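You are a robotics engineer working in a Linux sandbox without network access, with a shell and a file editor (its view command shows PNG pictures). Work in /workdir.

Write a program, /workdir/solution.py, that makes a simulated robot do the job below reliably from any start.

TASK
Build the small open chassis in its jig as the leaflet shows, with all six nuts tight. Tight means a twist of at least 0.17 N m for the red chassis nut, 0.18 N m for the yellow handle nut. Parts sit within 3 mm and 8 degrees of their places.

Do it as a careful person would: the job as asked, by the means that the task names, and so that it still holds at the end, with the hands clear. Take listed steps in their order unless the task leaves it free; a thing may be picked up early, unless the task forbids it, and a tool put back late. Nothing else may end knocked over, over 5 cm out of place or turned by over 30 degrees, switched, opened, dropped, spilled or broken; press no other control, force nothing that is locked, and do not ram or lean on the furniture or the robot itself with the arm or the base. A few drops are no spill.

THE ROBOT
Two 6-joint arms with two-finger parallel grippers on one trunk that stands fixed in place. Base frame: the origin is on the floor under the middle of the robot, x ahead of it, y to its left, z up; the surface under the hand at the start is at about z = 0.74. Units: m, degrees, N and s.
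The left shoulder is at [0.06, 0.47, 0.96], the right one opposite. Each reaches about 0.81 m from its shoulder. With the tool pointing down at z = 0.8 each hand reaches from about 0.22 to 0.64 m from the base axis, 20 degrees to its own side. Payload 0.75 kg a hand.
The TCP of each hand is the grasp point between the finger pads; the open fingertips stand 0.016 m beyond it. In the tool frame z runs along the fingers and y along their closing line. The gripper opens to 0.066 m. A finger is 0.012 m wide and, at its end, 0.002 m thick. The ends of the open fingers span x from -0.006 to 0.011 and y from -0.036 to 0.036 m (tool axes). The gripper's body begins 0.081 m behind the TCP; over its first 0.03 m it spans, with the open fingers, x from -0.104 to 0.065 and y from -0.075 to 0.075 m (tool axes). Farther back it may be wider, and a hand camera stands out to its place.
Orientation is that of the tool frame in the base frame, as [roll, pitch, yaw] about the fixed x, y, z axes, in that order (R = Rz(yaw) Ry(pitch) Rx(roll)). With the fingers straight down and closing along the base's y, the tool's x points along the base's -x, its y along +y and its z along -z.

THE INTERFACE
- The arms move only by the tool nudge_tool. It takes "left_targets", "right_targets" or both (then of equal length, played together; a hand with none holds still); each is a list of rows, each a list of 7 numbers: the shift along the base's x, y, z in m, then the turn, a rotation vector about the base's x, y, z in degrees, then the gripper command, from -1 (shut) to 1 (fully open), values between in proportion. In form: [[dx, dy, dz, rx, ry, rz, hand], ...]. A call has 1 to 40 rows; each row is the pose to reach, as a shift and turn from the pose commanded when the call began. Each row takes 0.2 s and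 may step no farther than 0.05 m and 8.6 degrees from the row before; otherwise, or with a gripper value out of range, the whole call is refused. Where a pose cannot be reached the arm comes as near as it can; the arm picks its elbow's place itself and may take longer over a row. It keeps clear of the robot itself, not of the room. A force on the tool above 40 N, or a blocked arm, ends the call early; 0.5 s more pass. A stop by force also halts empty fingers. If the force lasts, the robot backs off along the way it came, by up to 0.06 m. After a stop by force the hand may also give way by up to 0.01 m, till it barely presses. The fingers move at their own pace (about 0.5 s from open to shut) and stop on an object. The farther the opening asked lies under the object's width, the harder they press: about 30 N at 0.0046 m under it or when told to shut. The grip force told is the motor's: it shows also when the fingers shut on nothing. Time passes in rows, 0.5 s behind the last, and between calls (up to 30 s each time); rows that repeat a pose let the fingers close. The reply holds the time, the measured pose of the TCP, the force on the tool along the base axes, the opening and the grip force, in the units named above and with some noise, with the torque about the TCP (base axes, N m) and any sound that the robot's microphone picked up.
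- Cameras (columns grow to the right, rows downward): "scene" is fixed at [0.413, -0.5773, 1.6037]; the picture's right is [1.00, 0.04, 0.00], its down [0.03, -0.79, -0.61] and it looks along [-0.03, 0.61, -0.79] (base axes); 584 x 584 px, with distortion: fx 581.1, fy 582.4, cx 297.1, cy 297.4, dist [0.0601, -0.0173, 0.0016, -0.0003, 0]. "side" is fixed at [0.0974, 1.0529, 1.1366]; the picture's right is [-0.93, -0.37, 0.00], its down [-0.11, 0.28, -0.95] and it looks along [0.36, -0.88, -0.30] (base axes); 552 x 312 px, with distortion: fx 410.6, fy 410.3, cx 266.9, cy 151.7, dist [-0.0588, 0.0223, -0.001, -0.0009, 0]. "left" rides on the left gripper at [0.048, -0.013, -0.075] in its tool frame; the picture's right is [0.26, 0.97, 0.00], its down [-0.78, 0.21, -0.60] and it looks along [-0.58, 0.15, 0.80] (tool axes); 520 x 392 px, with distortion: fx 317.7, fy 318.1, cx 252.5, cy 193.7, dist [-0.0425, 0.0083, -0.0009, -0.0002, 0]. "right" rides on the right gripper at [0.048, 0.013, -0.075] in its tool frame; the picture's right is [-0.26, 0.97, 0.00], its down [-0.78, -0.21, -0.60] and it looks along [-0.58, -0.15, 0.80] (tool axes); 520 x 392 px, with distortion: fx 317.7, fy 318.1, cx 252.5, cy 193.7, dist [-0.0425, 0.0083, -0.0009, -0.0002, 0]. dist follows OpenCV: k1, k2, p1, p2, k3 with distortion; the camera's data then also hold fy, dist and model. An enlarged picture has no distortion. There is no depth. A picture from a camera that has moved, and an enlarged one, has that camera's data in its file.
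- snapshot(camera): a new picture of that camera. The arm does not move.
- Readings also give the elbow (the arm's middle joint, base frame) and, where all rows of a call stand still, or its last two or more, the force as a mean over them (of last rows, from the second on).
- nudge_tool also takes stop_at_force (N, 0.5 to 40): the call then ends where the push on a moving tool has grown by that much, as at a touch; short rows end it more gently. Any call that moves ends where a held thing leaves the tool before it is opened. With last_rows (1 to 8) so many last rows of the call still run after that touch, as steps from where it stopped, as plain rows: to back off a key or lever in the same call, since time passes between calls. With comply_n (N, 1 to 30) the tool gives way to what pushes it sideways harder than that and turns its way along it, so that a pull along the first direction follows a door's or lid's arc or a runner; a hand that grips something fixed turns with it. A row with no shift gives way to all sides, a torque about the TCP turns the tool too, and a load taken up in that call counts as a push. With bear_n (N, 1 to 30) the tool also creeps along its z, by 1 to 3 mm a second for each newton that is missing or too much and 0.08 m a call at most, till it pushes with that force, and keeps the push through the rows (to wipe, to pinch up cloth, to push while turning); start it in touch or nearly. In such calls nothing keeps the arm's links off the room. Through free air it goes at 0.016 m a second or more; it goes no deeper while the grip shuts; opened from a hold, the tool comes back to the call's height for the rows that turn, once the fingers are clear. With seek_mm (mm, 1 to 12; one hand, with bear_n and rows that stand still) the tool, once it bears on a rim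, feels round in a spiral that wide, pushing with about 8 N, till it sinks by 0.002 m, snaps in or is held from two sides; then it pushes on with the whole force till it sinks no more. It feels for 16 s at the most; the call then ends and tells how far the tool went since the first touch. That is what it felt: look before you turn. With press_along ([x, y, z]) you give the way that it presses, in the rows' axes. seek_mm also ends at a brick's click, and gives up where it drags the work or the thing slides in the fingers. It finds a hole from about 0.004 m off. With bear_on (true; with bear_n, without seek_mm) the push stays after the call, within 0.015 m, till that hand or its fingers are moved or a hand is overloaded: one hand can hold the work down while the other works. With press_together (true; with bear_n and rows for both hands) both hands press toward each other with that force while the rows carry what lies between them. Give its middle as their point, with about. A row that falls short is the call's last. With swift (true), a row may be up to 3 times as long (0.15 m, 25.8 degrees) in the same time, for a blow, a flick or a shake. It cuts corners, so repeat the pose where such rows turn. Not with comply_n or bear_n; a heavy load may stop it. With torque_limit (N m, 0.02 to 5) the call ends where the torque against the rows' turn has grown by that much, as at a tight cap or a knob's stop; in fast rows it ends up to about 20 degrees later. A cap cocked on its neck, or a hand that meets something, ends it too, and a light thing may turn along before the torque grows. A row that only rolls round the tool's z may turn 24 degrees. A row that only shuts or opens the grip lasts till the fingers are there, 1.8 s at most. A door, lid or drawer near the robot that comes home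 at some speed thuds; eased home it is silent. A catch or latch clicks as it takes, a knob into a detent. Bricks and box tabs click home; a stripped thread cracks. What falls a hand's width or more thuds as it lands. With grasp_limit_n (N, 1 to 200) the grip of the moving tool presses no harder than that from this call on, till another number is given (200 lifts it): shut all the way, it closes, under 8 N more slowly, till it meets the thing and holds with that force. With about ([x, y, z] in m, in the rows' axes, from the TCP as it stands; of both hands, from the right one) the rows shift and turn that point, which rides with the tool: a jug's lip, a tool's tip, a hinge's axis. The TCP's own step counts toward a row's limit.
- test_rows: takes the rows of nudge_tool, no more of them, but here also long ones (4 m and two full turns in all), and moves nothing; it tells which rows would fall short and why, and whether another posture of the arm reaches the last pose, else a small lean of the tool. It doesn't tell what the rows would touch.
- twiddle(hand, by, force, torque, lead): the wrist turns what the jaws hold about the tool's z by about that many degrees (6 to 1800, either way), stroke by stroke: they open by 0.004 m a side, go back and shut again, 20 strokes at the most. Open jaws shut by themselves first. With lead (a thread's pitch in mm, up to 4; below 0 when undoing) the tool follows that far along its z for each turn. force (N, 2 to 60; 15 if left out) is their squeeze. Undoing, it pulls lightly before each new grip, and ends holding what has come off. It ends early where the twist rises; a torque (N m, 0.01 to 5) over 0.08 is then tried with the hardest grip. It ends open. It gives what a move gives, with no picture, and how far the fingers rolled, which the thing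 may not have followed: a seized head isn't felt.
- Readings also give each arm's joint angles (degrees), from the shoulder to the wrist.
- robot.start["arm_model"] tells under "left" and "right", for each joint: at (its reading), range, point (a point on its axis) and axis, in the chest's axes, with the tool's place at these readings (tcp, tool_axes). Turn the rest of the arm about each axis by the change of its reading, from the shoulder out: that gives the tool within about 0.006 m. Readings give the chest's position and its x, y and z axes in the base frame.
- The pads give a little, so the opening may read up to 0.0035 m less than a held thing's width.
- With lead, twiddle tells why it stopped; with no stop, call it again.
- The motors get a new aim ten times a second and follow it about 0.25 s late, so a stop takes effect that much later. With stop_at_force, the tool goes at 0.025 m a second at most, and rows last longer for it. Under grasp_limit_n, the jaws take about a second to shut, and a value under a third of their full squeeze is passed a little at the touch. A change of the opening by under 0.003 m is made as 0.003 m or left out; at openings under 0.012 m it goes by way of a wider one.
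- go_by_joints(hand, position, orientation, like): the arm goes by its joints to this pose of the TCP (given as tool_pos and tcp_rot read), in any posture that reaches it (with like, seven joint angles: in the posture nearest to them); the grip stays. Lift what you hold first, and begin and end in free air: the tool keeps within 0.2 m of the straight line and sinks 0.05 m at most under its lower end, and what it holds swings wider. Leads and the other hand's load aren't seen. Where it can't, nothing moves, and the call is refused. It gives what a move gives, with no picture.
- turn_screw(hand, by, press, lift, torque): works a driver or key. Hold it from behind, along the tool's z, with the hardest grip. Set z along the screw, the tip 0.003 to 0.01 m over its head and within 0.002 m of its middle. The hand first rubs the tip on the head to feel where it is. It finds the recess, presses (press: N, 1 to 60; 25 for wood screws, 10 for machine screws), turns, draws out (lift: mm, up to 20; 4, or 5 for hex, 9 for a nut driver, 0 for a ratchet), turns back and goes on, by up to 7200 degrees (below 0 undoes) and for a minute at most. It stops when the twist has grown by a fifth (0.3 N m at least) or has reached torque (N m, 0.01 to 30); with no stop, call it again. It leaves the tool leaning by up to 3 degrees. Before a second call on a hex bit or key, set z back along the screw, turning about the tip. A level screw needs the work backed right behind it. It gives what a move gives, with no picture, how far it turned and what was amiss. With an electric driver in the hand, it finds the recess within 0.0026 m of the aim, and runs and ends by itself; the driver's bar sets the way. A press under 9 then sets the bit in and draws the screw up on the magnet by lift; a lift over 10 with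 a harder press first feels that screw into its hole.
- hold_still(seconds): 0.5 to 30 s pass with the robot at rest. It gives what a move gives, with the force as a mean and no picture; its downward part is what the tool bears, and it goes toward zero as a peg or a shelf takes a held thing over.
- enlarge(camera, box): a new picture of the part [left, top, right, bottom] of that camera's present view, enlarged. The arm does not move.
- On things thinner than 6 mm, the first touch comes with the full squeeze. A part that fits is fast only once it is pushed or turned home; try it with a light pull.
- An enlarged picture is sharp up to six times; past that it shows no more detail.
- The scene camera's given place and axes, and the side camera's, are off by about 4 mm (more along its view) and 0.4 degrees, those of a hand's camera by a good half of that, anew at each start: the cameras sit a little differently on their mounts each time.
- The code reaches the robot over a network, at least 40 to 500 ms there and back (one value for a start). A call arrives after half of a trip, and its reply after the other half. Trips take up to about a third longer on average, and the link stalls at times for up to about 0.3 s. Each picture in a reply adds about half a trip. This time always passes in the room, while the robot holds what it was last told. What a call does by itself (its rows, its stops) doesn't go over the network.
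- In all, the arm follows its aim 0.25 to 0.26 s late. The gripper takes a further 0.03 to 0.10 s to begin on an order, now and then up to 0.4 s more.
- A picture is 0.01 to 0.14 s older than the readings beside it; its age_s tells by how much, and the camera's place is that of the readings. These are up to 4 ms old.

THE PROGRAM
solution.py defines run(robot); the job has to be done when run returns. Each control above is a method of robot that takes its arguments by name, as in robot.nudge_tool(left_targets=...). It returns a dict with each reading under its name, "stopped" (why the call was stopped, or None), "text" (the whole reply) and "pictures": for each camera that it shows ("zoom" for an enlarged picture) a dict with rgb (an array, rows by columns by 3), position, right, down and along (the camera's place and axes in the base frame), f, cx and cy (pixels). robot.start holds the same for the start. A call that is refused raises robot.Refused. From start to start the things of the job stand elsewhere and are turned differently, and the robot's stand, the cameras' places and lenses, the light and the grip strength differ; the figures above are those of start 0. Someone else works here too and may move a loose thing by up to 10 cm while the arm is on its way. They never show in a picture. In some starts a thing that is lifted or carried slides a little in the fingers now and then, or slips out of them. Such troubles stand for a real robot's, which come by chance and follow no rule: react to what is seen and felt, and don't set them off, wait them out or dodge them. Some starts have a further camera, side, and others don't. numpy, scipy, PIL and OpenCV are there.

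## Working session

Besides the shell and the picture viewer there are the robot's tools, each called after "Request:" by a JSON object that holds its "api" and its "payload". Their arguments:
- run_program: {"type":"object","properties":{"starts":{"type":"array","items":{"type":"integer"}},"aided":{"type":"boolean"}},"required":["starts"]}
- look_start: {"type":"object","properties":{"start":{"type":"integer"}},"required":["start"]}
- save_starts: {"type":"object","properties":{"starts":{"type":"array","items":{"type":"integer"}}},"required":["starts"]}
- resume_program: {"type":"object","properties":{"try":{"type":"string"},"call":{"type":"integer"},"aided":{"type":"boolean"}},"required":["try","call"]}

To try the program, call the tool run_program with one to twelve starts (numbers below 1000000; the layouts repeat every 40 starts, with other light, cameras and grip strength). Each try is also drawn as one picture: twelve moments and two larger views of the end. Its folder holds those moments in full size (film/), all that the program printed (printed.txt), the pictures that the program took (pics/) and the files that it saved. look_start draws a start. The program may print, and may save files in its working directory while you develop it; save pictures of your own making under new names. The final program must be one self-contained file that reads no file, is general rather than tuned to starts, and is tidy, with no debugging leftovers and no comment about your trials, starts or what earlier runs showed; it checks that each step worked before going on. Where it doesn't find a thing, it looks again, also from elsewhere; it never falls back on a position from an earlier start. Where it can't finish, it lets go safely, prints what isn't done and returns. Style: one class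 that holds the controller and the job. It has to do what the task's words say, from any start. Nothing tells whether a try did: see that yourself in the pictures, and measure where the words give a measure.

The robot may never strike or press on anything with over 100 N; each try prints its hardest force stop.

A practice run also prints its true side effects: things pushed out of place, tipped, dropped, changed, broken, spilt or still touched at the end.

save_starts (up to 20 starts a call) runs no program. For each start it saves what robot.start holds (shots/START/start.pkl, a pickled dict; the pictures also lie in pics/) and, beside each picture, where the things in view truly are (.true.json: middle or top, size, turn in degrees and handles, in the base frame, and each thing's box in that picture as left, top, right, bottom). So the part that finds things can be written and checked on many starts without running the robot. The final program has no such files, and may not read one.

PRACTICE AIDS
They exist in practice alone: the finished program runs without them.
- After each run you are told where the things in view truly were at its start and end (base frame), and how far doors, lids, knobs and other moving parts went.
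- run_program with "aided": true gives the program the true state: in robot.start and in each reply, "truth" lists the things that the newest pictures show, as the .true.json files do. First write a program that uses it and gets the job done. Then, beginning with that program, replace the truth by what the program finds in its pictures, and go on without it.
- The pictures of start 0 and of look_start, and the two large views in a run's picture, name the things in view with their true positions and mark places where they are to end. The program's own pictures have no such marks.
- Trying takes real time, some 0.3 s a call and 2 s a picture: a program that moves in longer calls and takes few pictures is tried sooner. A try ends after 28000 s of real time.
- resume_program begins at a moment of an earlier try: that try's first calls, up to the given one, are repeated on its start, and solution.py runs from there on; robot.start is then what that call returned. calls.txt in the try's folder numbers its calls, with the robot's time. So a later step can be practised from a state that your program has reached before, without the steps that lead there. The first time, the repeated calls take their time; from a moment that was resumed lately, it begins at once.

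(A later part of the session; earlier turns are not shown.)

Request:
{"api": "run_program", "payload": {"starts": [0,2,4,12,13,17]}}

```text
start 0: the program ran to its end; ended at 748 s after 500 calls; force stops 0; side effects: none; picture: runs/022_start0/film.png
truly, at the start (base frame, m): chassis foot middle [0.298, 0.329, 0.773], turned -86.0 degrees; chassis foot middle [0.303, 0.027, 0.773], turned 134.0 degrees; chassis foot middle [0.352, 0.258, 0.773], turned -58.0 degrees; chassis foot middle [0.533, -0.024, 0.773], turned -162.0 degrees; long black rail middle [0.429, 0.329, 0.755], turned 1.0 degrees; black cross rail middle [0.496, 0.438, 0.791], turned 13.0 degrees; silver upright middle [0.319, 0.455, 0.77], turned -45.0 degrees; blue board carrier middle [0.495, -0.078, 0.748], turned 0.0 degrees; long black rail middle [0.461, 0.377, 0.755], turned 2.0 degrees; black cross rail middle [0.55, 0.542, 0.791], turned -21.0 degrees; silver upright middle [0.625, 0.405, 0.77], turned 64.0 degrees; blue board carrier middle [0.561, -0.189, 0.748], turned -16.0 degrees; orange carrying handle middle [0.379, -0.033, 0.758], turned 5.0 degrees; red chassis nut middle [0.315, -0.109, 0.747], turned -87.0 degrees; red chassis nut middle [0.641, -0.127, 0.747], turned 156.0 degrees; red chassis nut middle [0.386, -0.107, 0.747], turned 89.0 degrees
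truly, at the end (base frame, m): chassis foot middle [0.54, 0.24, 0.781], turned -90.0 degrees; chassis foot middle [0.54, 0.06, 0.781], turned 180.0 degrees; chassis foot middle [0.42, 0.06, 0.781], turned -90.0 degrees; chassis foot middle [0.42, 0.24, 0.781], turned -91.0 degrees; long black rail middle [0.421, 0.149, 0.778], turned -90.0 degrees; black cross rail middle [0.479, 0.061, 0.834], turned 0.0 degrees; silver upright middle [0.319, 0.455, 0.77], turned -45.0 degrees; blue board carrier middle [0.495, -0.078, 0.748], turned 0.0 degrees; long black rail middle [0.54, 0.15, 0.778], turned -90.0 degrees; black cross rail middle [0.481, 0.24, 0.834], turned 0.0 degrees; silver upright middle [0.625, 0.405, 0.77], turned 64.0 degrees; blue board carrier middle [0.561, -0.189, 0.748], turned -16.0 degrees; orange carrying handle middle [0.379, -0.033, 0.758], turned 5.0 degrees; red chassis nut middle [0.315, -0.109, 0.747], turned -87.0 degrees; red chassis nut middle [0.641, -0.127, 0.747], turned 156.0 degrees; red chassis nut middle [0.386, -0.107, 0.747], turned 89.0 degrees
stopped early
end 500 747.9 8 0

start 2: the program ran to its end; ended at 984 s after 384 calls; force stops 0; side effects: none; picture: runs/022_start2/film.png
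truly, at the start (base frame, m): chassis foot middle [0.298, 0.116, 0.773], turned 171.0 degrees; chassis foot middle [0.306, 0.06, 0.773], turned -136.0 degrees; chassis foot middle [0.326, -0.166, 0.773], turned -121.0 degrees; chassis foot middle [0.417, -0.292, 0.773], turned 110.0 degrees; long black rail middle [0.435, 0.182, 0.755], turned 1.0 degrees; black cross rail middle [0.496, 0.301, 0.791], turned -4.0 degrees; silver upright middle [0.697, 0.244, 0.77], turned -151.0 degrees; blue board carrier middle [0.503, -0.221, 0.748], turned -7.0 degrees; long black rail middle [0.501, 0.237, 0.755], turned -8.0 degrees; black cross rail middle [0.523, 0.372, 0.791], turned -15.0 degrees; silver upright middle [0.408, 0.139, 0.77], turned -28.0 degrees; blue board carrier middle [0.537, -0.299, 0.748], turned 0.0 degrees; orange carrying handle middle [0.471, -0.154, 0.758], turned 1.0 degrees; red chassis nut middle [0.354, -0.284, 0.747], turned 84.0 degrees; red chassis nut middle [0.402, -0.401, 0.747], turned -35.0 degrees; red chassis nut middle [0.53, -0.341, 0.747], turned -8.0 degrees
truly, at the end (base frame, m): chassis foot middle [0.54, 0.09, 0.781], turned -180.0 degrees; chassis foot middle [0.421, -0.088, 0.785], turned -150.0 degrees; chassis foot middle [0.54, -0.09, 0.781], turned 180.0 degrees; chassis foot middle [0.417, -0.292, 0.773], turned 110.0 degrees; long black rail middle [0.435, 0.182, 0.755], turned 1.0 degrees; black cross rail middle [0.496, 0.301, 0.791], turned -4.0 degrees; silver upright middle [0.697, 0.244, 0.77], turned -151.0 degrees; blue board carrier middle [0.503, -0.221, 0.748], turned -7.0 degrees; long black rail middle [0.501, 0.237, 0.755], turned -8.0 degrees; black cross rail middle [0.523, 0.372, 0.791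], turned -15.0 degrees; silver upright middle [0.408, 0.139, 0.77], turned -28.0 degrees; blue board carrier middle [0.537, -0.299, 0.748], turned 0.0 degrees; orange carrying handle middle [0.471, -0.154, 0.758], turned 1.0 degrees; red chassis nut middle [0.354, -0.284, 0.747], turned 84.0 degrees; red chassis nut middle [0.402, -0.401, 0.747], turned -35.0 degrees; red chassis nut middle [0.53, -0.341, 0.747], turned -8.0 degrees
175 279s the cameras do not see the foot where it should be
182 298s the cameras do not see the foot where it should be
185 306s the left arm finds no clear way
198 355s the hand's camera does not see the foot
257 779s the foot is not where it was
384 983s the foot is not where it was
stopped early
end 384 983.4 2 0

start 4: the program ran to its end; ended at 823 s after 532 calls; force stops 0; side effects: none; picture: runs/022_start4/film.png
truly, at the start (base frame, m): chassis foot middle [0.283, -0.075, 0.773], turned -156.0 degrees; chassis foot middle [0.246, 0.155, 0.773], turned 85.0 degrees; chassis foot middle [0.291, 0.074, 0.773], turned -92.0 degrees; chassis foot middle [0.316, -0.305, 0.773], turned 10.0 degrees; long black rail middle [0.393, 0.153, 0.755], turned 2.0 degrees; black cross rail middle [0.472, 0.259, 0.791], turned -4.0 degrees; silver upright middle [0.351, 0.428, 0.77], turned -157.0 degrees; blue board carrier middle [0.445, -0.236, 0.748], turned -1.0 degrees; long black rail middle [0.413, 0.206, 0.755], turned 0.0 degrees; black cross rail middle [0.476, 0.346, 0.791], turned 15.0 degrees; silver upright middle [0.342, 0.319, 0.77], turned 49.0 degrees; blue board carrier middle [0.424, -0.307, 0.748], turned -21.0 degrees; orange carrying handle middle [0.416, -0.186, 0.758], turned -3.0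 degrees; red chassis nut middle [0.648, -0.336, 0.747], turned -38.0 degrees; red chassis nut middle [0.271, -0.382, 0.747], turned 14.0 degrees; red chassis nut middle [0.265, -0.222, 0.747], turned -153.0 degrees
truly, at the end (base frame, m): chassis foot middle [0.37, -0.09, 0.781], turned -90.0 degrees; chassis foot middle [0.37, 0.09, 0.781], turned 90.0 degrees; chassis foot middle [0.49, 0.09, 0.781], turned -90.0 degrees; chassis foot middle [0.49, -0.09, 0.781], turned 0.0 degrees; long black rail middle [0.37, 0.0, 0.778], turned -90.0 degrees; black cross rail middle [0.431, -0.089, 0.834], turned 180.0 degrees; silver upright middle [0.351, 0.428, 0.77], turned -157.0 degrees; blue board carrier middle [0.445, -0.236, 0.748], turned -1.0 degrees; long black rail middle [0.491, -0.001, 0.778], turned -90.0 degrees; black cross rail middle [0.431, 0.09, 0.834], turned 0.0 degrees; silver upright middle [0.342, 0.319, 0.77], turned 49.0 degrees; blue board carrier middle [0.424, -0.307, 0.748], turned -21.0 degrees; orange carrying handle middle [0.416, -0.186, 0.758], turned -3.0 degrees; red chassis nut middle [0.648, -0.336, 0.747], turned -38.0 degrees; red chassis nut middle [0.271, -0.382, 0.747], turned 14.0 degrees; red chassis nut middle [0.265, -0.222, 0.747], turned -153.0 degrees
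stopped early
end 532 822.9 8 0

start 12: the program ran to its end; ended at 321 s after 222 calls; force stops 0; side effects: fr foot3 is still touched; picture: runs/022_start12/film.png
truly, at the start (base frame, m): chassis foot middle [0.347, 0.054, 0.773], turned 24.0 degrees; chassis foot middle [0.494, -0.126, 0.773], turned 40.0 degrees; chassis foot middle [0.344, -0.201, 0.773], turned -118.0 degrees; chassis foot middle [0.346, -0.063, 0.773], turned 67.0 degrees; long black rail middle [0.512, 0.262, 0.755], turned -5.0 degrees; black cross rail middle [0.477, 0.395, 0.791], turned -10.0 degrees; silver upright middle [0.361, 0.525, 0.77], turned -91.0 degrees; blue board carrier middle [0.687, -0.205, 0.748], turned 81.0 degrees; long black rail middle [0.473, 0.326, 0.755], turned -8.0 degrees; black cross rail middle [0.517, 0.472, 0.791], turned -11.0 degrees; silver upright middle [0.641, 0.36, 0.77], turned 40.0 degrees; blue board carrier middle [0.509, -0.24, 0.748], turned -93.0 degrees; orange carrying handle middle [0.509, -0.076, 0.758], turned -3.0 degrees; red chassis nut middle [0.414, -0.241, 0.747], turned 92.0 degrees; red chassis nut middle [0.491, -0.391, 0.747], turned 153.0 degrees; red chassis nut middle [0.45, -0.183, 0.747], turned 137.0 degrees
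truly, at the end (base frame, m): chassis foot middle [0.347, 0.054, 0.773], turned 24.0 degrees; chassis foot middle [0.494, -0.126, 0.773], turned 40.0 degrees; chassis foot middle [0.344, -0.201, 0.773], turned -118.0 degrees; chassis foot middle [0.519, 0.057, 0.884], turned 79.0 degrees; long black rail middle [0.512, 0.262, 0.755], turned -5.0 degrees; black cross rail middle [0.477, 0.395, 0.791], turned -10.0 degrees; silver upright middle [0.361, 0.525, 0.77], turned -91.0 degrees; blue board carrier middle [0.687, -0.205, 0.748], turned 81.0 degrees; long black rail middle [0.473, 0.326, 0.755], turned -8.0 degrees; black cross rail middle [0.517, 0.472, 0.791], turned -11.0 degrees; silver upright middle [0.641, 0.36, 0.77], turned 40.0 degrees; blue board carrier middle [0.509, -0.24, 0.748], turned -93.0 degrees; orange carrying handle middle [0.509, -0.076, 0.758], turned -3.0 degrees; red chassis nut middle [0.414, -0.241, 0.747], turned 92.0 degrees; red chassis nut middle [0.491, -0.391, 0.747], turned 153.0 degrees; red chassis nut middle [0.45, -0.183, 0.747], turned 137.0 degrees
207 289s the cameras do not see the foot where it should be
210 300s the left arm finds no clear way
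213 305s the left arm finds no clear way
216 311s the left arm finds no clear way
219 316s the left arm finds no clear way
222 321s the left arm finds no clear way
stopped early
end 222 321.3 0 0

start 13: the program ran to its end; ended at 745 s after 545 calls; force stops 0; side effects: none; picture: runs/022_start13/film.png
truly, at the start (base frame, m): chassis foot middle [0.34, 0.294, 0.773], turned 135.0 degrees; chassis foot middle [0.353, 0.358, 0.773], turned 144.0 degrees; chassis foot middle [0.365, 0.237, 0.773], turned -1.0 degrees; chassis foot middle [0.377, 0.113, 0.773], turned -42.0 degrees; long black rail middle [0.482, 0.162, 0.755], turned 4.0 degrees; black cross rail middle [0.463, 0.294, 0.791], turned 2.0 degrees; silver upright middle [0.661, 0.336, 0.77], turned 62.0 degrees; blue board carrier middle [0.5, -0.254, 0.748], turned 151.0 degrees; long black rail middle [0.509, 0.228, 0.755], turned 2.0 degrees; black cross rail middle [0.507, 0.356, 0.791], turned 6.0 degrees; silver upright middle [0.4, 0.38, 0.77], turned 49.0 degrees; blue board carrier middle [0.429, -0.441, 0.748], turned 18.0 degrees; orange carrying handle middle [0.488, -0.161, 0.758], turned -7.0 degrees; red chassis nut middle [0.591, -0.45, 0.747], turned -154.0 degrees; red chassis nut middle [0.463, -0.335, 0.747], turned 137.0 degrees; red chassis nut middle [0.403, -0.326, 0.747], turned -150.0 degrees
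truly, at the end (base frame, m): chassis foot middle [0.59, -0.09, 0.781], turned 90.0 degrees; chassis foot middle [0.47, -0.09, 0.781], turned 180.0 degrees; chassis foot middle [0.47, 0.09, 0.781], turned 0.0 degrees; chassis foot middle [0.59, 0.09, 0.781], turned 0.0 degrees; long black rail middle [0.589, 0.001, 0.778], turned -90.0 degrees; black cross rail middle [0.531, 0.089, 0.834], turned 0.0 degrees; silver upright middle [0.661, 0.336, 0.77], turned 62.0 degrees; blue board carrier middle [0.5, -0.254, 0.748], turned 151.0 degrees; long black rail middle [0.469, 0.0, 0.778], turned 90.0 degrees; black cross rail middle [0.531, -0.089, 0.834], turned 180.0 degrees; silver upright middle [0.4, 0.38, 0.77], turned 49.0 degrees; blue board carrier middle [0.429, -0.441, 0.748], turned 18.0 degrees; orange carrying handle middle [0.488, -0.161, 0.758], turned -7.0 degrees; red chassis nut middle [0.591, -0.45, 0.747], turned -154.0 degrees; red chassis nut middle [0.463, -0.335, 0.747], turned 137.0 degrees; red chassis nut middle [0.403, -0.326, 0.747], turned -150.0 degrees
stopped early
end 545 745.0 8 0

start 17: the program ran to its end; ended at 728 s after 479 calls; force stops 0; side effects: none; picture: runs/022_start17/film.png
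truly, at the start (base frame, m): chassis foot middle [0.404, 0.142, 0.773], turned -51.0 degrees; chassis foot middle [0.344, 0.141, 0.773], turned 159.0 degrees; chassis foot middle [0.402, 0.026, 0.773], turned 146.0 degrees; chassis foot middle [0.619, -0.05, 0.773], turned 177.0 degrees; long black rail middle [0.509, 0.337, 0.755], turned -2.0 degrees; black cross rail middle [0.651, 0.452, 0.791], turned -5.0 degrees; silver upright middle [0.436, 0.458, 0.77], turned 142.0 degrees; blue board carrier middle [0.524, -0.102, 0.748], turned 2.0 degrees; long black rail middle [0.552, 0.393, 0.755], turned -3.0 degrees; black cross rail middle [0.63, 0.538, 0.791], turned 4.0 degrees; silver upright middle [0.36, 0.237, 0.77], turned -48.0 degrees; blue board carrier middle [0.485, -0.301, 0.748], turned 135.0 degrees; orange carrying handle middle [0.443, -0.042, 0.758], turned -177.0 degrees; red chassis nut middle [0.379, -0.28, 0.747], turned 99.0 degrees; red chassis nut middle [0.455, -0.183, 0.747], turned -82.0 degrees; red chassis nut middle [0.644, -0.149, 0.747], turned -144.0 degrees
truly, at the end (base frame, m): chassis foot middle [0.47, 0.06, 0.781], turned 0.0 degrees; chassis foot middle [0.59, 0.24, 0.781], turned 180.0 degrees; chassis foot middle [0.59, 0.06, 0.781], turned 180.0 degrees; chassis foot middle [0.47, 0.24, 0.781], turned -90.0 degrees; long black rail middle [0.47, 0.15, 0.778], turned -90.0 degrees; black cross rail middle [0.529, 0.24, 0.834], turned 0.0 degrees; silver upright middle [0.436, 0.458, 0.77], turned 142.0 degrees; blue board carrier middle [0.524, -0.102, 0.748], turned 2.0 degrees; long black rail middle [0.59, 0.15, 0.778], turned -90.0 degrees; black cross rail middle [0.53, 0.061, 0.834], turned 0.0 degrees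; silver upright middle [0.36, 0.237, 0.77], turned -48.0 degrees; blue board carrier middle [0.485, -0.301, 0.748], turned 135.0 degrees; orange carrying handle middle [0.443, -0.042, 0.758], turned -177.0 degrees; red chassis nut middle [0.379, -0.28, 0.747], turned 99.0 degrees; red chassis nut middle [0.455, -0.183, 0.747], turned -82.0 degrees; red chassis nut middle [0.644, -0.149, 0.747], turned -144.0 degrees
335 519s the hand's camera does not see the long rail
stopped early
end 479 728.1 8 0
```

```bash
cd /workdir && for n in 0 2 4 12 13 17; do tail -1 runs/022_start$n/log.txt; done; cut -c1-210 runs/022_start12/log.txt | sed -n '18,75p'
```

```text
 500   748s END cpu 86
 384   983s END cpu 373
 532   823s END cpu 74
 222   321s END cpu 74
 545   745s END cpu 85
 479   728s END cpu 103
  43   131s PLAN foot left cost 2.7 w 6.0 tip [0.0 0.0 27.9] lean 35 from [-184.6 -161.9 -0.0 -0.0 -0.0 67.2] to [59.7 -90.2 8.2 0.0 0.0 0.0]  0.1s
  45   142s   travel left [-64.0 33.1 82.9 12.7 29.7 -21.3] [-0.1 0.2 -0.4 0.6 -0.0 -0.7] 0.2s
  49   145s     fit3 foot m=0.70 n=119 d [0.3 -0.7 -0.0 -0.0 -0.0 0.4] sd [1.0 1.0 0.0 0.0 0.0 0.7] eyes [0.73] [0.3 -0.2 0.3 0.1 0.1 0.0] 0.1s
  57   154s     settle 7 1.46 [-0.7 -0.5 4.1 -0.0 0.1 -0.6]
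  60   159s  picked gap 4.0 sq 33.3 tips in part [-0.1 0.1 30.4]
  61   160s DUMP
  62   166s   travel left [-43.0 60.9 44.7 10.2 40.0 -19.1] [-0.0 0.1 -0.1 -0.2 -0.1 0.1] 0.2s
  65   166s     fit4 foot m=0.62 n=255 d [0.1 0.2 0.4 -0.6 -1.0 -0.8] sd [0.1 0.1 0.1 0.2 0.1 0.3] eyes [0.71, 0.66, 0.72] [-0.1 0.5 -0.6 -0.0 0.0 -0.0] 0.1s
  65   166s    measured foot [-0.5 -0.3 15.1 -0.8 -1.1 -1.0] F [1.8 -1.3 4.1] gap 4.0
  69   171s     settle 4 0.26 [1.0 -0.7 4.7 -0.3 -0.2 0.2]
  72   171s     fit5 foot m=0.60 n=255 d [0.0 -0.1 -0.2 -0.6 -0.6 -0.4] sd [0.1 0.1 0.1 0.2 0.1 0.3] eyes [0.69, 0.59, 0.7] [-0.2 0.1 -0.2 -0.0 -0.0 -0.0] 0.1s
  72   171s    measured foot [1.1 -0.7 7.7 -0.9 -0.9 -0.2] F [-10.8 10.8 3.4] gap 4.0
  72   171s     settle 0 0.49 [1.1 -0.7 4.5 -0.9 -0.9 -0.2]
  76   173s     fit6 foot m=0.62 n=235 d [0.1 0.1 -0.2 -0.6 0.2 0.2] sd [0.1 0.1 0.1 0.2 0.1 0.3] eyes [0.7, 0.64, 0.71] [0.2 0.3 -0.2 -0.1 -0.0 -0.0] 0.1s
  76   173s    measured foot [0.2 0.1 1.7 -1.3 -0.6 -0.1] F [3.0 -2.8 1.6] gap 4.0
  80   175s     fit7 foot m=0.53 n=211 d [1.1 -0.2 0.2 0.1 -1.7 -0.9] sd [0.1 0.1 0.1 0.2 0.1 0.4] eyes [0.6, 0.63, 0.71] [-0.2 -0.3 -0.4 0.1 0.2 0.0] 0.1s
  80   175s    measured foot [0.9 0.1 9.6 -1.2 -1.9 -0.9] F [8.1 -6.6 -8.7] gap 4.0
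  90   185s     settle 10 0.40 [1.0 -0.5 3.7 -0.3 0.3 -0.3]
  93   185s     fit8 foot m=0.62 n=240 d [-0.7 -0.2 2.9 0.3 -0.3 1.5] sd [0.1 0.1 0.1 0.2 0.1 0.3] eyes [0.71, 0.63, 0.71] [0.1 0.0 0.6 -0.0 -0.1 -0.0] 0.1s
  93   185s    measured foot [0.2 -0.5 9.8 -0.0 -0.0 1.3] F [22.2 -19.9 -6.8] gap 4.2
  95   188s     settle 2 0.50 [0.7 -1.1 3.5 0.4 -0.6 -0.2]
  98   188s     fit9 foot m=0.60 n=232 d [0.2 0.1 -0.0 -0.9 -0.3 -0.5] sd [0.1 0.1 0.1 0.2 0.1 0.3] eyes [0.71, 0.64, 0.7] [0.1 0.3 -0.1 -0.1 -0.1 -0.0] 0.1s
  98   188s    measured foot [1.0 -1.4 6.6 -0.6 -1.0 -0.6] F [6.9 -7.4 -3.8] gap 4.2
 110   200s     settle 12 0.39 [1.3 -1.1 4.7 -0.4 0.1 -0.2]
 114   202s     fit10 foot m=0.63 n=229 d [-0.2 -0.2 0.2 -0.3 -0.0 0.1] sd [0.1 0.1 0.1 0.2 0.1 0.3] eyes [0.7, 0.64, 0.71] [-0.2 -0.2 0.1 -0.0 -0.0 0.0] 0.1s
 114   202s    measured foot [0.4 -0.8 3.1 -0.8 0.2 -0.1] F [-17.3 15.2 3.6] gap 4.2
 118   204s     fit11 foot m=0.63 n=248 d [-0.2 0.2 -0.3 1.2 0.3 0.6] sd [0.1 0.1 0.1 0.2 0.1 0.3] eyes [0.72, 0.66, 0.69] [-0.1 0.0 -0.3 0.0 0.0 -0.0] 0.1s
 118   204s     fit12 foot m=0.66 n=269 d [0.0 0.0 0.0 0.1 -0.0 0.1] sd [0.1 0.1 0.1 0.2 0.1 0.3] eyes [0.72, 0.68, 0.69] [0.1 0.0 0.1 0.0 0.1 0.0] 0.1s
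 118   204s    measured foot [2.3 -3.0 14.6 0.3 1.3 1.0] F [22.2 -21.6 -5.5] gap 4.2
 130   221s     settle 12 0.22 [0.8 -0.5 3.6 -0.3 -0.5 0.1]
 133   221s     fit13 foot m=0.59 n=219 d [0.6 -0.2 0.2 -1.5 -1.6 -1.0] sd [0.1 0.1 0.1 0.2 0.1 0.3] eyes [0.71, 0.62, 0.7] [0.2 0.1 0.1 -0.0 -0.0 0.0] 0.2s
 133   221s    measured foot [1.3 -0.7 7.1 -1.8 -2.1 -0.9] F [-16.3 14.6 2.1] gap 4.2
 135   223s     settle 2 0.37 [0.7 -1.1 5.0 -0.2 -0.6 -0.1]
 138   223s     fit14 foot m=0.59 n=212 d [0.1 -0.1 -0.1 -0.5 -0.2 -0.4] sd [0.1 0.1 0.1 0.3 0.2 0.3] eyes [0.69, 0.61, 0.71] [-0.0 0.0 0.2 0.0 0.1 -0.0] 0.1s
 138   223s    measured foot [1.2 -1.4 8.1 -0.8 -0.9 -0.6] F [-7.9 7.3 2.5] gap 4.2
 158   244s     settle 20 inf [3.0 -2.5 7.1 -0.7 -0.4 -0.1]
 161   244s     fit15 foot m=0.61 n=233 d [-0.3 0.0 0.3 -0.1 -0.0 -0.7] sd [0.1 0.1 0.1 0.3 0.1 0.3] eyes [0.71, 0.65, 0.68] [-0.4 0.2 -0.1 -0.0 -0.1 -0.0] 0.1s
 161   244s    measured foot [2.6 -2.5 10.7 -0.7 -0.2 -0.9] F [3.4 -2.5 2.7] gap 4.2
 173   257s     settle 12 0.51 [1.3 -0.8 4.2 -0.4 0.0 -0.4]
 176   257s     fit16 foot m=0.62 n=241 d [0.2 -0.1 0.2 1.1 -0.1 0.5] sd [0.1 0.1 0.1 0.2 0.1 0.3] eyes [0.69, 0.63, 0.69] [-0.3 -0.1 0.5 0.0 0.0 0.0] 0.1s
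 176   257s    measured foot [1.2 -0.5 7.3 1.1 0.7 -0.2] F [-16.1 16.4 2.2] gap 4.2
 180   259s     fit17 foot m=0.50 n=187 d [0.2 -0.3 0.6 -1.8 -0.7 -1.7] sd [0.1 0.1 0.1 0.3 0.2 0.4] eyes [0.66, 0.6, 0.68] [-0.8 0.3 0.8 -0.0 -0.1 0.1] 0.1s
 180   259s     fit18 foot m=0.50 n=186 d [-0.0 0.0 -0.0 -0.1 0.1 -0.2] sd [0.1 0.1 0.1 0.3 0.2 0.4] eyes [0.66, 0.6, 0.68] [-0.1 -0.1 -0.0 0.0 -0.0 0.0] 0.1s
 180   259s    measured foot [0.7 -0.5 3.1 0.2 1.1 -2.7] F [11.8 -10.9 6.6] gap 4.2
 181   264s TEXT ['left hand out of reach, approached as far as the arm can: row 2 (row 2: joint 2 at its end (1 is at the shoulder); short by 0.007 m and 0.0 degrees)']
 184   264s     fit19 foot m=0.36 n=141 d [-0.0 -0.4 -0.3 -2.7 -0.7 -2.7] sd [0.1 0.1 0.1 0.3 0.2 0.4] eyes [0.56, 0.51, 0.66] [-2.7 1.6 2.6 0.0 -0.2 0.1] 0.1s
 184   264s     fit20 foot m=0.37 n=143 d [-0.0 -0.0 -0.0 -0.2 0.1 -0.2] sd [0.1 0.1 0.1 0.3 0.2 0.4] eyes [0.56, 0.52, 0.66] [-0.3 0.0 0.1 0.0 -0.1 0.0] 0.1s
 184   264s    measured foot [-0.1 -2.7 18.3 -0.6 5.7 -6.3] F [-1.6 1.9 2.5] gap 4.2
 204   289s     settle 20 inf [-15.7 7.4 -5.7 -1.7 -1.1 -2.1]
 207   289s     fit21 foot m=0.17 n=72 d [2.4 -1.8 1.8 -5.0 0.5 1.9] sd [0.1 0.1 0.1 0.3 0.2 0.6] eyes [0.44, 0.44, 0.67] [-1.7 1.7 5.4 -0.4 -0.6 0.1] 0.1s
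 207   289s     fit22 foot m=0.25 n=128 d [-1.1 -1.6 -0.8 -2.5 1.7 2.6] sd [0.1 0.1 0.1 0.2 0.1 0.4] eyes [0.57, 0.46, 0.63] [-0.5 0.4 -0.2 -0.1 -0.2 0.0] 0.1s
 207   289s SETBACK RuntimeError('the cameras do not see the foot where it should be') < next_step:2053 next_step:1914 deliver:2034 deliver:1729 insert:1746 enter:1769 measure:2020 measure:1675
 208   294s DUMP
 210   300s DUMP
 210   300s SETBACK RuntimeError('the left arm finds no clear way') < next_step:2053 next_step:1914 deliver:2034 deliver:1727 put_down:1734 travel:2027 travel:1593
 211   302s DUMP
 213   305s DUMP
 213   305s SETBACK RuntimeError('the left arm finds no clear way') < next_step:2053 next_step:1914 deliver:2034 deliver:1727 put_down:1734 travel:2027 travel:1593
```

```bash
cd /workdir && cat > st.py <<'E'
import sys,cv2,numpy as np
d=sys.argv[1]; ims=[cv2.imread(f'runs/{d}/fit{int(k):03d}.jpg') for k in sys.argv[2:]]
w=max(i.shape[1] for i in ims); ims=[np.pad(i,((0,0),(0,w-i.shape[1]),(0,0))) for i in ims]
cv2.imwrite('/tmp/v.png',np.vstack(ims))
E
python3 st.py 022_start12 16 17 19
```

```text
(no output)
```

View /tmp/v.png

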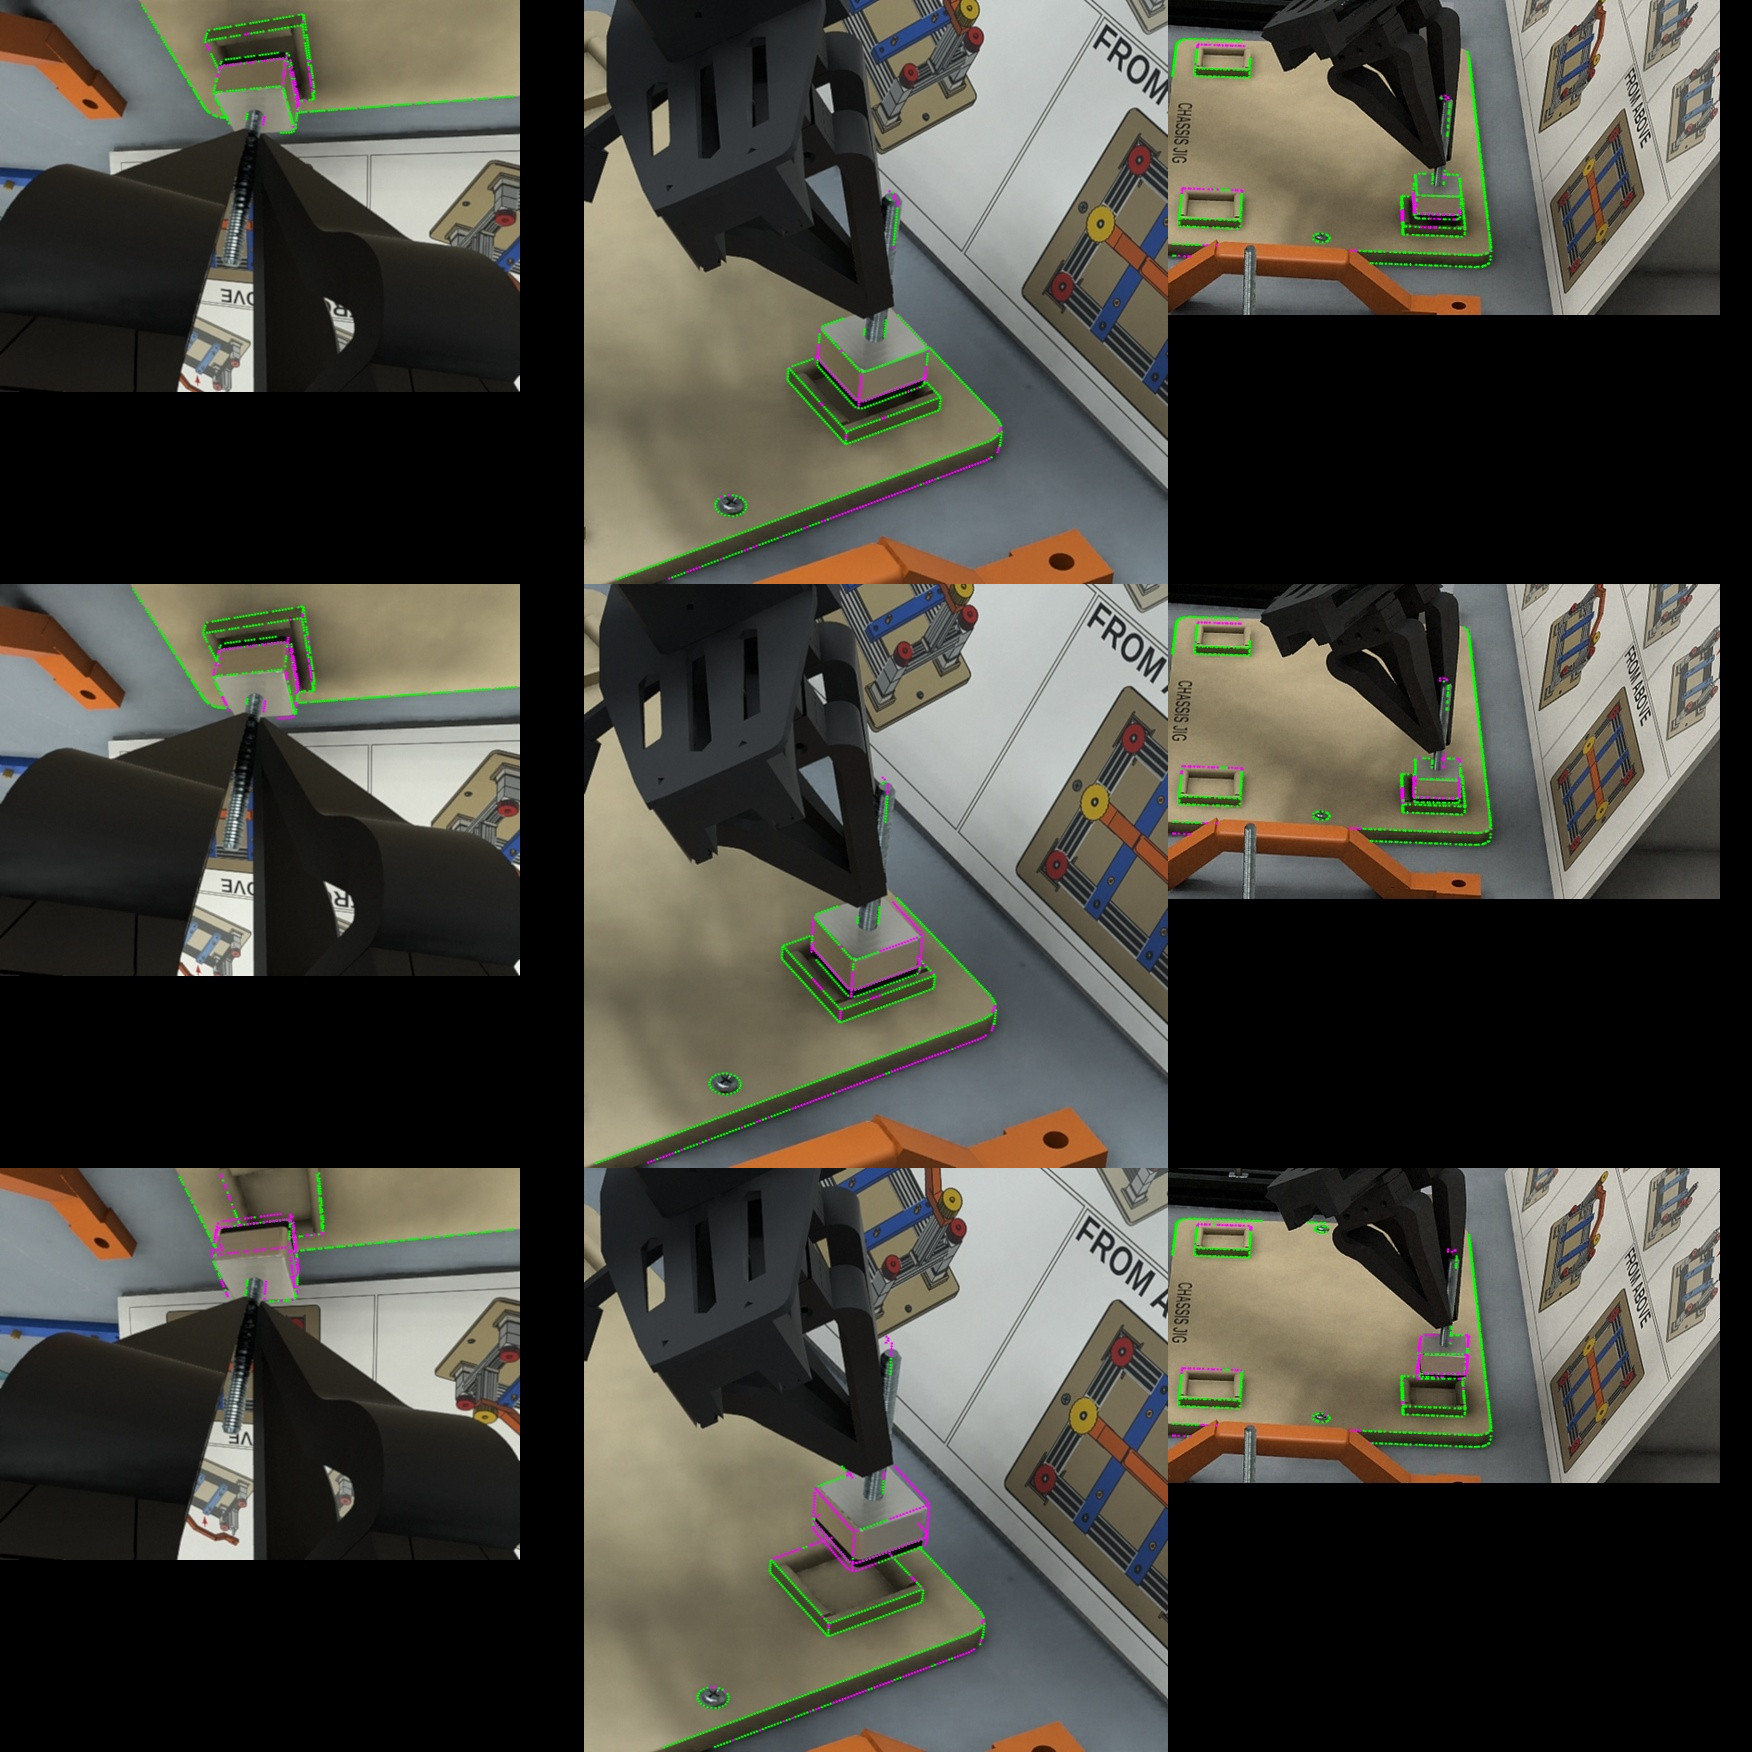

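```bash
cd /workdir && cut -c1-200 runs/022_start2/log.txt | awk '$1>=120' | grep -v "^ *[0-9]* *[0-9]*s *travel" | head -70
```

```text
 120   235s     fit12 foot m=0.68 n=241 d [-0.0 -0.1 0.2 -0.1 -0.1 -0.1] sd [0.1 0.1 0.1 0.2 0.3 0.4] eyes [0.71, 0.72, 0.74] [-0.1 -0.2 0.1 0.1 -0.1 0.0] 0.2s
 120   235s    measured foot [1.1 -1.5 9.5 -0.3 0.1 -0.5] F [-3.6 3.5 -1.3] gap 23.0
 133   249s     settle 13 0.36 [1.1 -0.8 3.8 -0.5 -0.1 -0.4]
 137   251s     fit13 foot m=0.67 n=216 d [-0.1 -0.2 0.2 -0.0 0.1 0.1] sd [0.1 0.1 0.1 0.2 0.3 0.4] eyes [0.71, 0.72, 0.72] [-0.1 -0.2 0.2 -0.0 -0.0 -0.0] 0.1s
 137   251s    measured foot [-0.4 0.1 1.7 -0.4 0.4 -0.3] F [3.2 -2.7 2.4] gap 23.0
 141   252s     fit14 foot m=0.68 n=240 d [0.2 0.1 -0.2 -0.0 -0.2 -0.1] sd [0.1 0.1 0.1 0.2 0.3 0.4] eyes [0.7, 0.72, 0.73] [0.1 0.2 -0.1 -0.0 -0.0 -0.1] 0.1s
 141   252s    measured foot [0.5 -0.3 10.4 -0.5 0.1 -0.3] F [10.2 -7.7 -6.7] gap 23.0
 142   254s     settle 1 0.41 [1.0 -1.1 4.3 -0.8 -0.2 -0.4]
 145   254s     fit15 foot m=0.68 n=241 d [0.2 -0.1 0.0 -0.1 0.0 0.0] sd [0.1 0.1 0.1 0.2 0.3 0.4] eyes [0.72, 0.72, 0.73] [0.0 -0.1 0.1 -0.0 -0.1 0.0] 0.1s
 145   254s    measured foot [1.0 -1.0 7.8 -0.9 -0.1 -0.4] F [-5.6 4.3 1.3] gap 23.0
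 145   254s     settle 0 0.38 [1.0 -1.0 4.7 -0.9 -0.2 -0.4]
 149   256s     fit16 foot m=0.65 n=214 d [-0.2 0.2 0.0 -0.2 0.3 0.0] sd [0.1 0.1 0.1 0.2 0.3 0.4] eyes [0.7, 0.71, 0.71] [-0.2 0.3 0.2 -0.0 0.0 -0.0] 0.1s
 149   256s    measured foot [-0.6 0.2 2.1 -0.9 0.6 -0.5] F [-4.7 3.5 3.3] gap 23.0
 153   258s     fit17 foot m=0.55 n=209 d [-3.5 1.0 -0.2 3.4 14.8 -1.0] sd [0.1 0.1 0.1 0.2 0.4 0.4] eyes [0.63, 0.68, 0.72] [-0.4 0.1 1.0 -0.0 0.0 -0.0] 0.1s
 153   258s    measured foot [5.6 -5.2 16.1 2.6 16.8 -1.7] F [7.0 -4.9 -4.1] gap 23.0
 160   266s     settle 7 0.47 [0.5 -0.8 4.0 -0.6 -0.7 -0.3]
 163   266s     fit18 foot m=0.44 n=175 d [1.0 0.7 1.3 2.2 0.9 0.9] sd [0.1 0.1 0.1 0.2 0.4 0.4] eyes [0.57, 0.66, 0.67] [0.7 -0.8 2.2 0.1 -0.0 0.1] 0.1s
 163   266s     fit19 foot m=0.44 n=177 d [0.0 -0.0 -0.0 0.1 -0.0 0.2] sd [0.1 0.1 0.1 0.2 0.4 0.4] eyes [0.57, 0.66, 0.67] [0.0 -0.2 0.4 0.0 0.1 0.1] 0.1s
 163   266s    measured foot [-0.4 -0.2 8.3 2.4 4.4 0.6] F [4.1 -3.4 -1.6] gap 23.0
 172   279s     settle 9 0.20 [0.7 -1.1 4.5 -0.3 -0.3 -0.0]
 175   279s     fit20 foot m=0.29 n=131 d [4.8 1.1 -1.6 -0.7 5.9 0.4] sd [0.1 0.1 0.1 0.2 0.4 0.4] eyes [0.51, 0.55, 0.59] [-2.2 0.5 4.9 -0.2 -0.6 0.0] 0.1s
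 175   279s     fit21 foot m=0.28 n=127 d [0.1 0.2 -0.2 -0.0 0.2 -0.2] sd [0.1 0.1 0.1 0.2 0.4 0.5] eyes [0.52, 0.55, 0.58] [-0.2 0.2 -0.4 -0.0 -0.2 -0.1] 0.1s
 175   279s SETBACK RuntimeError('the cameras do not see the foot where it should be') < next_step:2053 next_step:1914 deliver:2034 deliver:1729 insert:1746 enter:1769 measure:2020 measure:1675
 176   285s DUMP
 178   289s DUMP
 182   298s     fit22 foot m=0.20 n=63 d [-0.7 0.5 3.8 1.4 -1.7 2.3] sd [0.6 1.1 0.6 0.3 0.8 0.7] eyes [0.26, 0.58, 0.71] [-0.9 0.8 -1.0 -0.0 0.0 0.0] 0.1s
 182   298s     fit23 foot m=0.29 n=89 d [-0.2 -0.0 -0.1 -0.1 0.5 0.0] sd [0.5 1.0 0.5 0.3 0.4 0.5] eyes [0.29, 0.64, 0.71] [-2.2 1.0 0.0 0.2 0.0 0.0] 0.1s
 182   298s SETBACK RuntimeError('the cameras do not see the foot where it should be') < next_step:2053 next_step:1914 deliver:2034 deliver:1727 put_down:1735 measure:2020 measure:1675
 183   303s DUMP
 185   306s DUMP
 185   306s SETBACK RuntimeError('the left arm finds no clear way') < next_step:2053 next_step:1914 deliver:2034 deliver:1729 insert:1743 travel:2027 travel:1593
 186   308s DUMP
 187   309s DUMP
 191   314s     fit24 foot m=0.38 n=99 d [-2.8 1.7 0.0 -0.0 -1.7 4.6] sd [0.1 0.1 0.1 0.2 0.2 0.4] eyes [0.53, 0.69, 0.73] [-0.6 0.5 0.5 0.1 0.3 0.2] 0.1s
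 191   314s     fit25 foot m=0.36 n=93 d [-0.2 -0.8 0.3 -1.7 -0.1 2.5] sd [0.1 0.1 0.1 0.2 0.2 0.3] eyes [0.53, 0.69, 0.73] [-0.4 0.1 0.7 0.1 0.1 0.1] 0.1s
 191   314s    measured foot [131.9 117.1 11.0 -121.8 105.5 -17.8] F [-3.7 3.0 12.1] gap 23.0
 198   355s     fit26 foot m=0.00 n=0 d [0.0 0.0 0.0 -0.0 0.0 0.0] sd [8.0 8.0 0.0 0.0 0.0 6.0] eyes [0.7] [0.2 0.1 -0.9 -0.3 -0.4 -0.3] 0.1s
 198   355s SETBACK RuntimeError("the hand's camera does not see the foot") < next_step:2053 next_step:1914 deliver:2034 deliver:1727 put_down:1738 locate:1655
 199   356s DUMP
 251   729s SURVEY [303.6 -43.1 740.0] missing {} 252s
 251   729s     carrier[22.3 -220.4 -0.0 0.0] carrier[56.0 -299.2 -0.0 0.0] handle[-9.9 -153.9 -0.0 0.0] red[-78.9 -401.6 -0.0 0.0] yellow[214.9 -300.9 -0.0 0.0] red[48.4 -340.2 -0.0 0.0] red[-52.0 -3
 252   758s DUMP
 252   758s PLAN foot left cost 1.5 w 6.0 tip [0.0 0.0 26.3] lean 15 from [-53.7 -92.1 5.2 -9.3 -9.8 50.7] to [60.1 90.0 8.3 0.0 0.0 0.0]  0.1s
 257   779s SETBACK RuntimeError('the foot is not where it was') < next_step:2053 next_step:1922 pick:2032 pick:1703 confirm:1643
 258   781s DUMP
 265   805s SURVEY [418.4 -94.8 752.0] missing {} 28s
 265   805s     carrier[22.3 -220.4 -0.0 0.0] carrier[56.0 -299.2 -0.0 0.0] handle[-9.9 -153.9 -0.0 0.0] red[-78.9 -401.6 -0.0 0.0] yellow[214.9 -300.9 -0.0 0.0] red[48.4 -340.2 -0.0 0.0] red[-52.0 -3
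 266   833s DUMP
 266   833s PLAN foot left cost 1.2 w 6.0 tip [0.0 0.0 25.9] lean 10 from [-182.5 116.5 0.0 -0.0 -0.0 81.8] to [60.1 90.0 8.3 0.0 0.0 0.0]  0.0s
 274   859s     fit27 foot m=0.71 n=174 d [-0.1 -0.4 -0.0 0.0 -0.0 -0.5] sd [0.5 1.4 0.0 0.0 0.0 0.4] eyes [0.7] [-0.3 0.3 0.1 -0.0 0.1 0.0] 0.1s
 276   862s     settle 1 0.28 [1.0 -1.9 4.8 -0.8 -0.4 -0.3]
 279   867s  picked gap 4.5 sq 20.1 tips in part [-0.6 -0.6 25.5]
 280   868s DUMP
 284   875s     fit28 foot m=0.69 n=240 d [-0.1 0.4 -0.2 -0.1 -0.3 -0.3] sd [0.1 0.1 0.1 0.2 0.3 0.3] eyes [0.65, 0.74, 0.75] [-0.2 0.7 -0.5 0.0 0.0 -0.0] 0.1s
 284   875s    measured foot [2.2 1.9 16.8 -0.1 -0.3 -0.1] F [1.2 -0.2 3.4] gap 4.5
 296   887s     settle 12 0.43 [0.9 -0.6 3.8 -0.7 -0.1 -0.5]
 299   887s     fit29 foot m=0.67 n=231 d [0.3 -0.2 0.1 -0.1 0.0 -0.2] sd [0.1 0.1 0.1 0.3 0.3 0.3] eyes [0.68, 0.73, 0.73] [0.4 -0.0 0.0 -0.1 0.0 -0.0] 0.1s
 299   887s    measured foot [1.1 -0.7 7.4 -0.8 -0.2 -0.7] F [-2.1 2.0 -5.0] gap 4.5
 314   903s     settle 15 0.55 [1.4 -0.7 5.6 -0.8 0.1 -0.4]
 318   905s     fit30 foot m=0.70 n=214 d [0.0 -0.1 -0.1 -0.1 -0.2 0.6] sd [0.1 0.1 0.1 0.3 0.3 0.3] eyes [0.7, 0.74, 0.73] [-0.2 -0.1 0.0 0.1 -0.0 -0.0] 0.1s
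 318   905s    measured foot [-0.3 0.4 1.3 -0.6 0.3 0.0] F [-14.2 10.5 2.0] gap 4.5
 322   906s     fit31 foot m=0.72 n=113 d [0.0 -0.0 0.1 0.0 -0.0 0.2] sd [0.1 0.1 0.1 0.3 0.4 0.5] eyes [0.7, 0.75, 0.74] [0.1 -0.1 0.0 0.0 -0.0 -0.0] 0.1s
 322   906s    measured foot [0.4 -0.1 0.2 -0.4 0.1 0.3] F [-10.5 8.4 2.8] gap 4.5
 327   910s     fit32 foot m=0.69 n=308 d [0.5 -0.1 0.0 -0.1 0.0 0.1] sd [0.1 0.1 0.1 0.1 0.1 0.4] eyes [0.73, 0.73, 0.74] [0.1 0.1 0.1 -0.0 0.1 0.1] 0.1s
 327   910s    measured foot [0.5 -0.1 0.0 -0.1 0.0 0.1] F [5.5 -3.1 -7.0] gap 11.5
 327   910s DELIVERED foot [60.6 89.9 8.3 0.0 -0.0 90.1] True
 328   912s DUMP
 328   912s PLAN foot right cost 0.8 w 24.0 tip [0.0 0.0 8.4] lean 10 from [-154.4 -166.0 -0.0 -0.0 -0.0 59.1] to [59.9 -90.0 8.2 0.0 0.0 0.0]  0.0s
 336   937s     fit33 foot m=0.75 n=165 d [-0.0 -0.3 -0.0 -0.0 0.0 -0.1] sd [0.4 0.4 0.0 0.0 0.0 0.4] eyes [0.77] [-0.2 -0.2 0.0 0.0 0.1 -0.1] 0.1s
 338   940s     settle 1 0.44 [1.6 2.3 6.0 0.8 -0.5 0.1]
```

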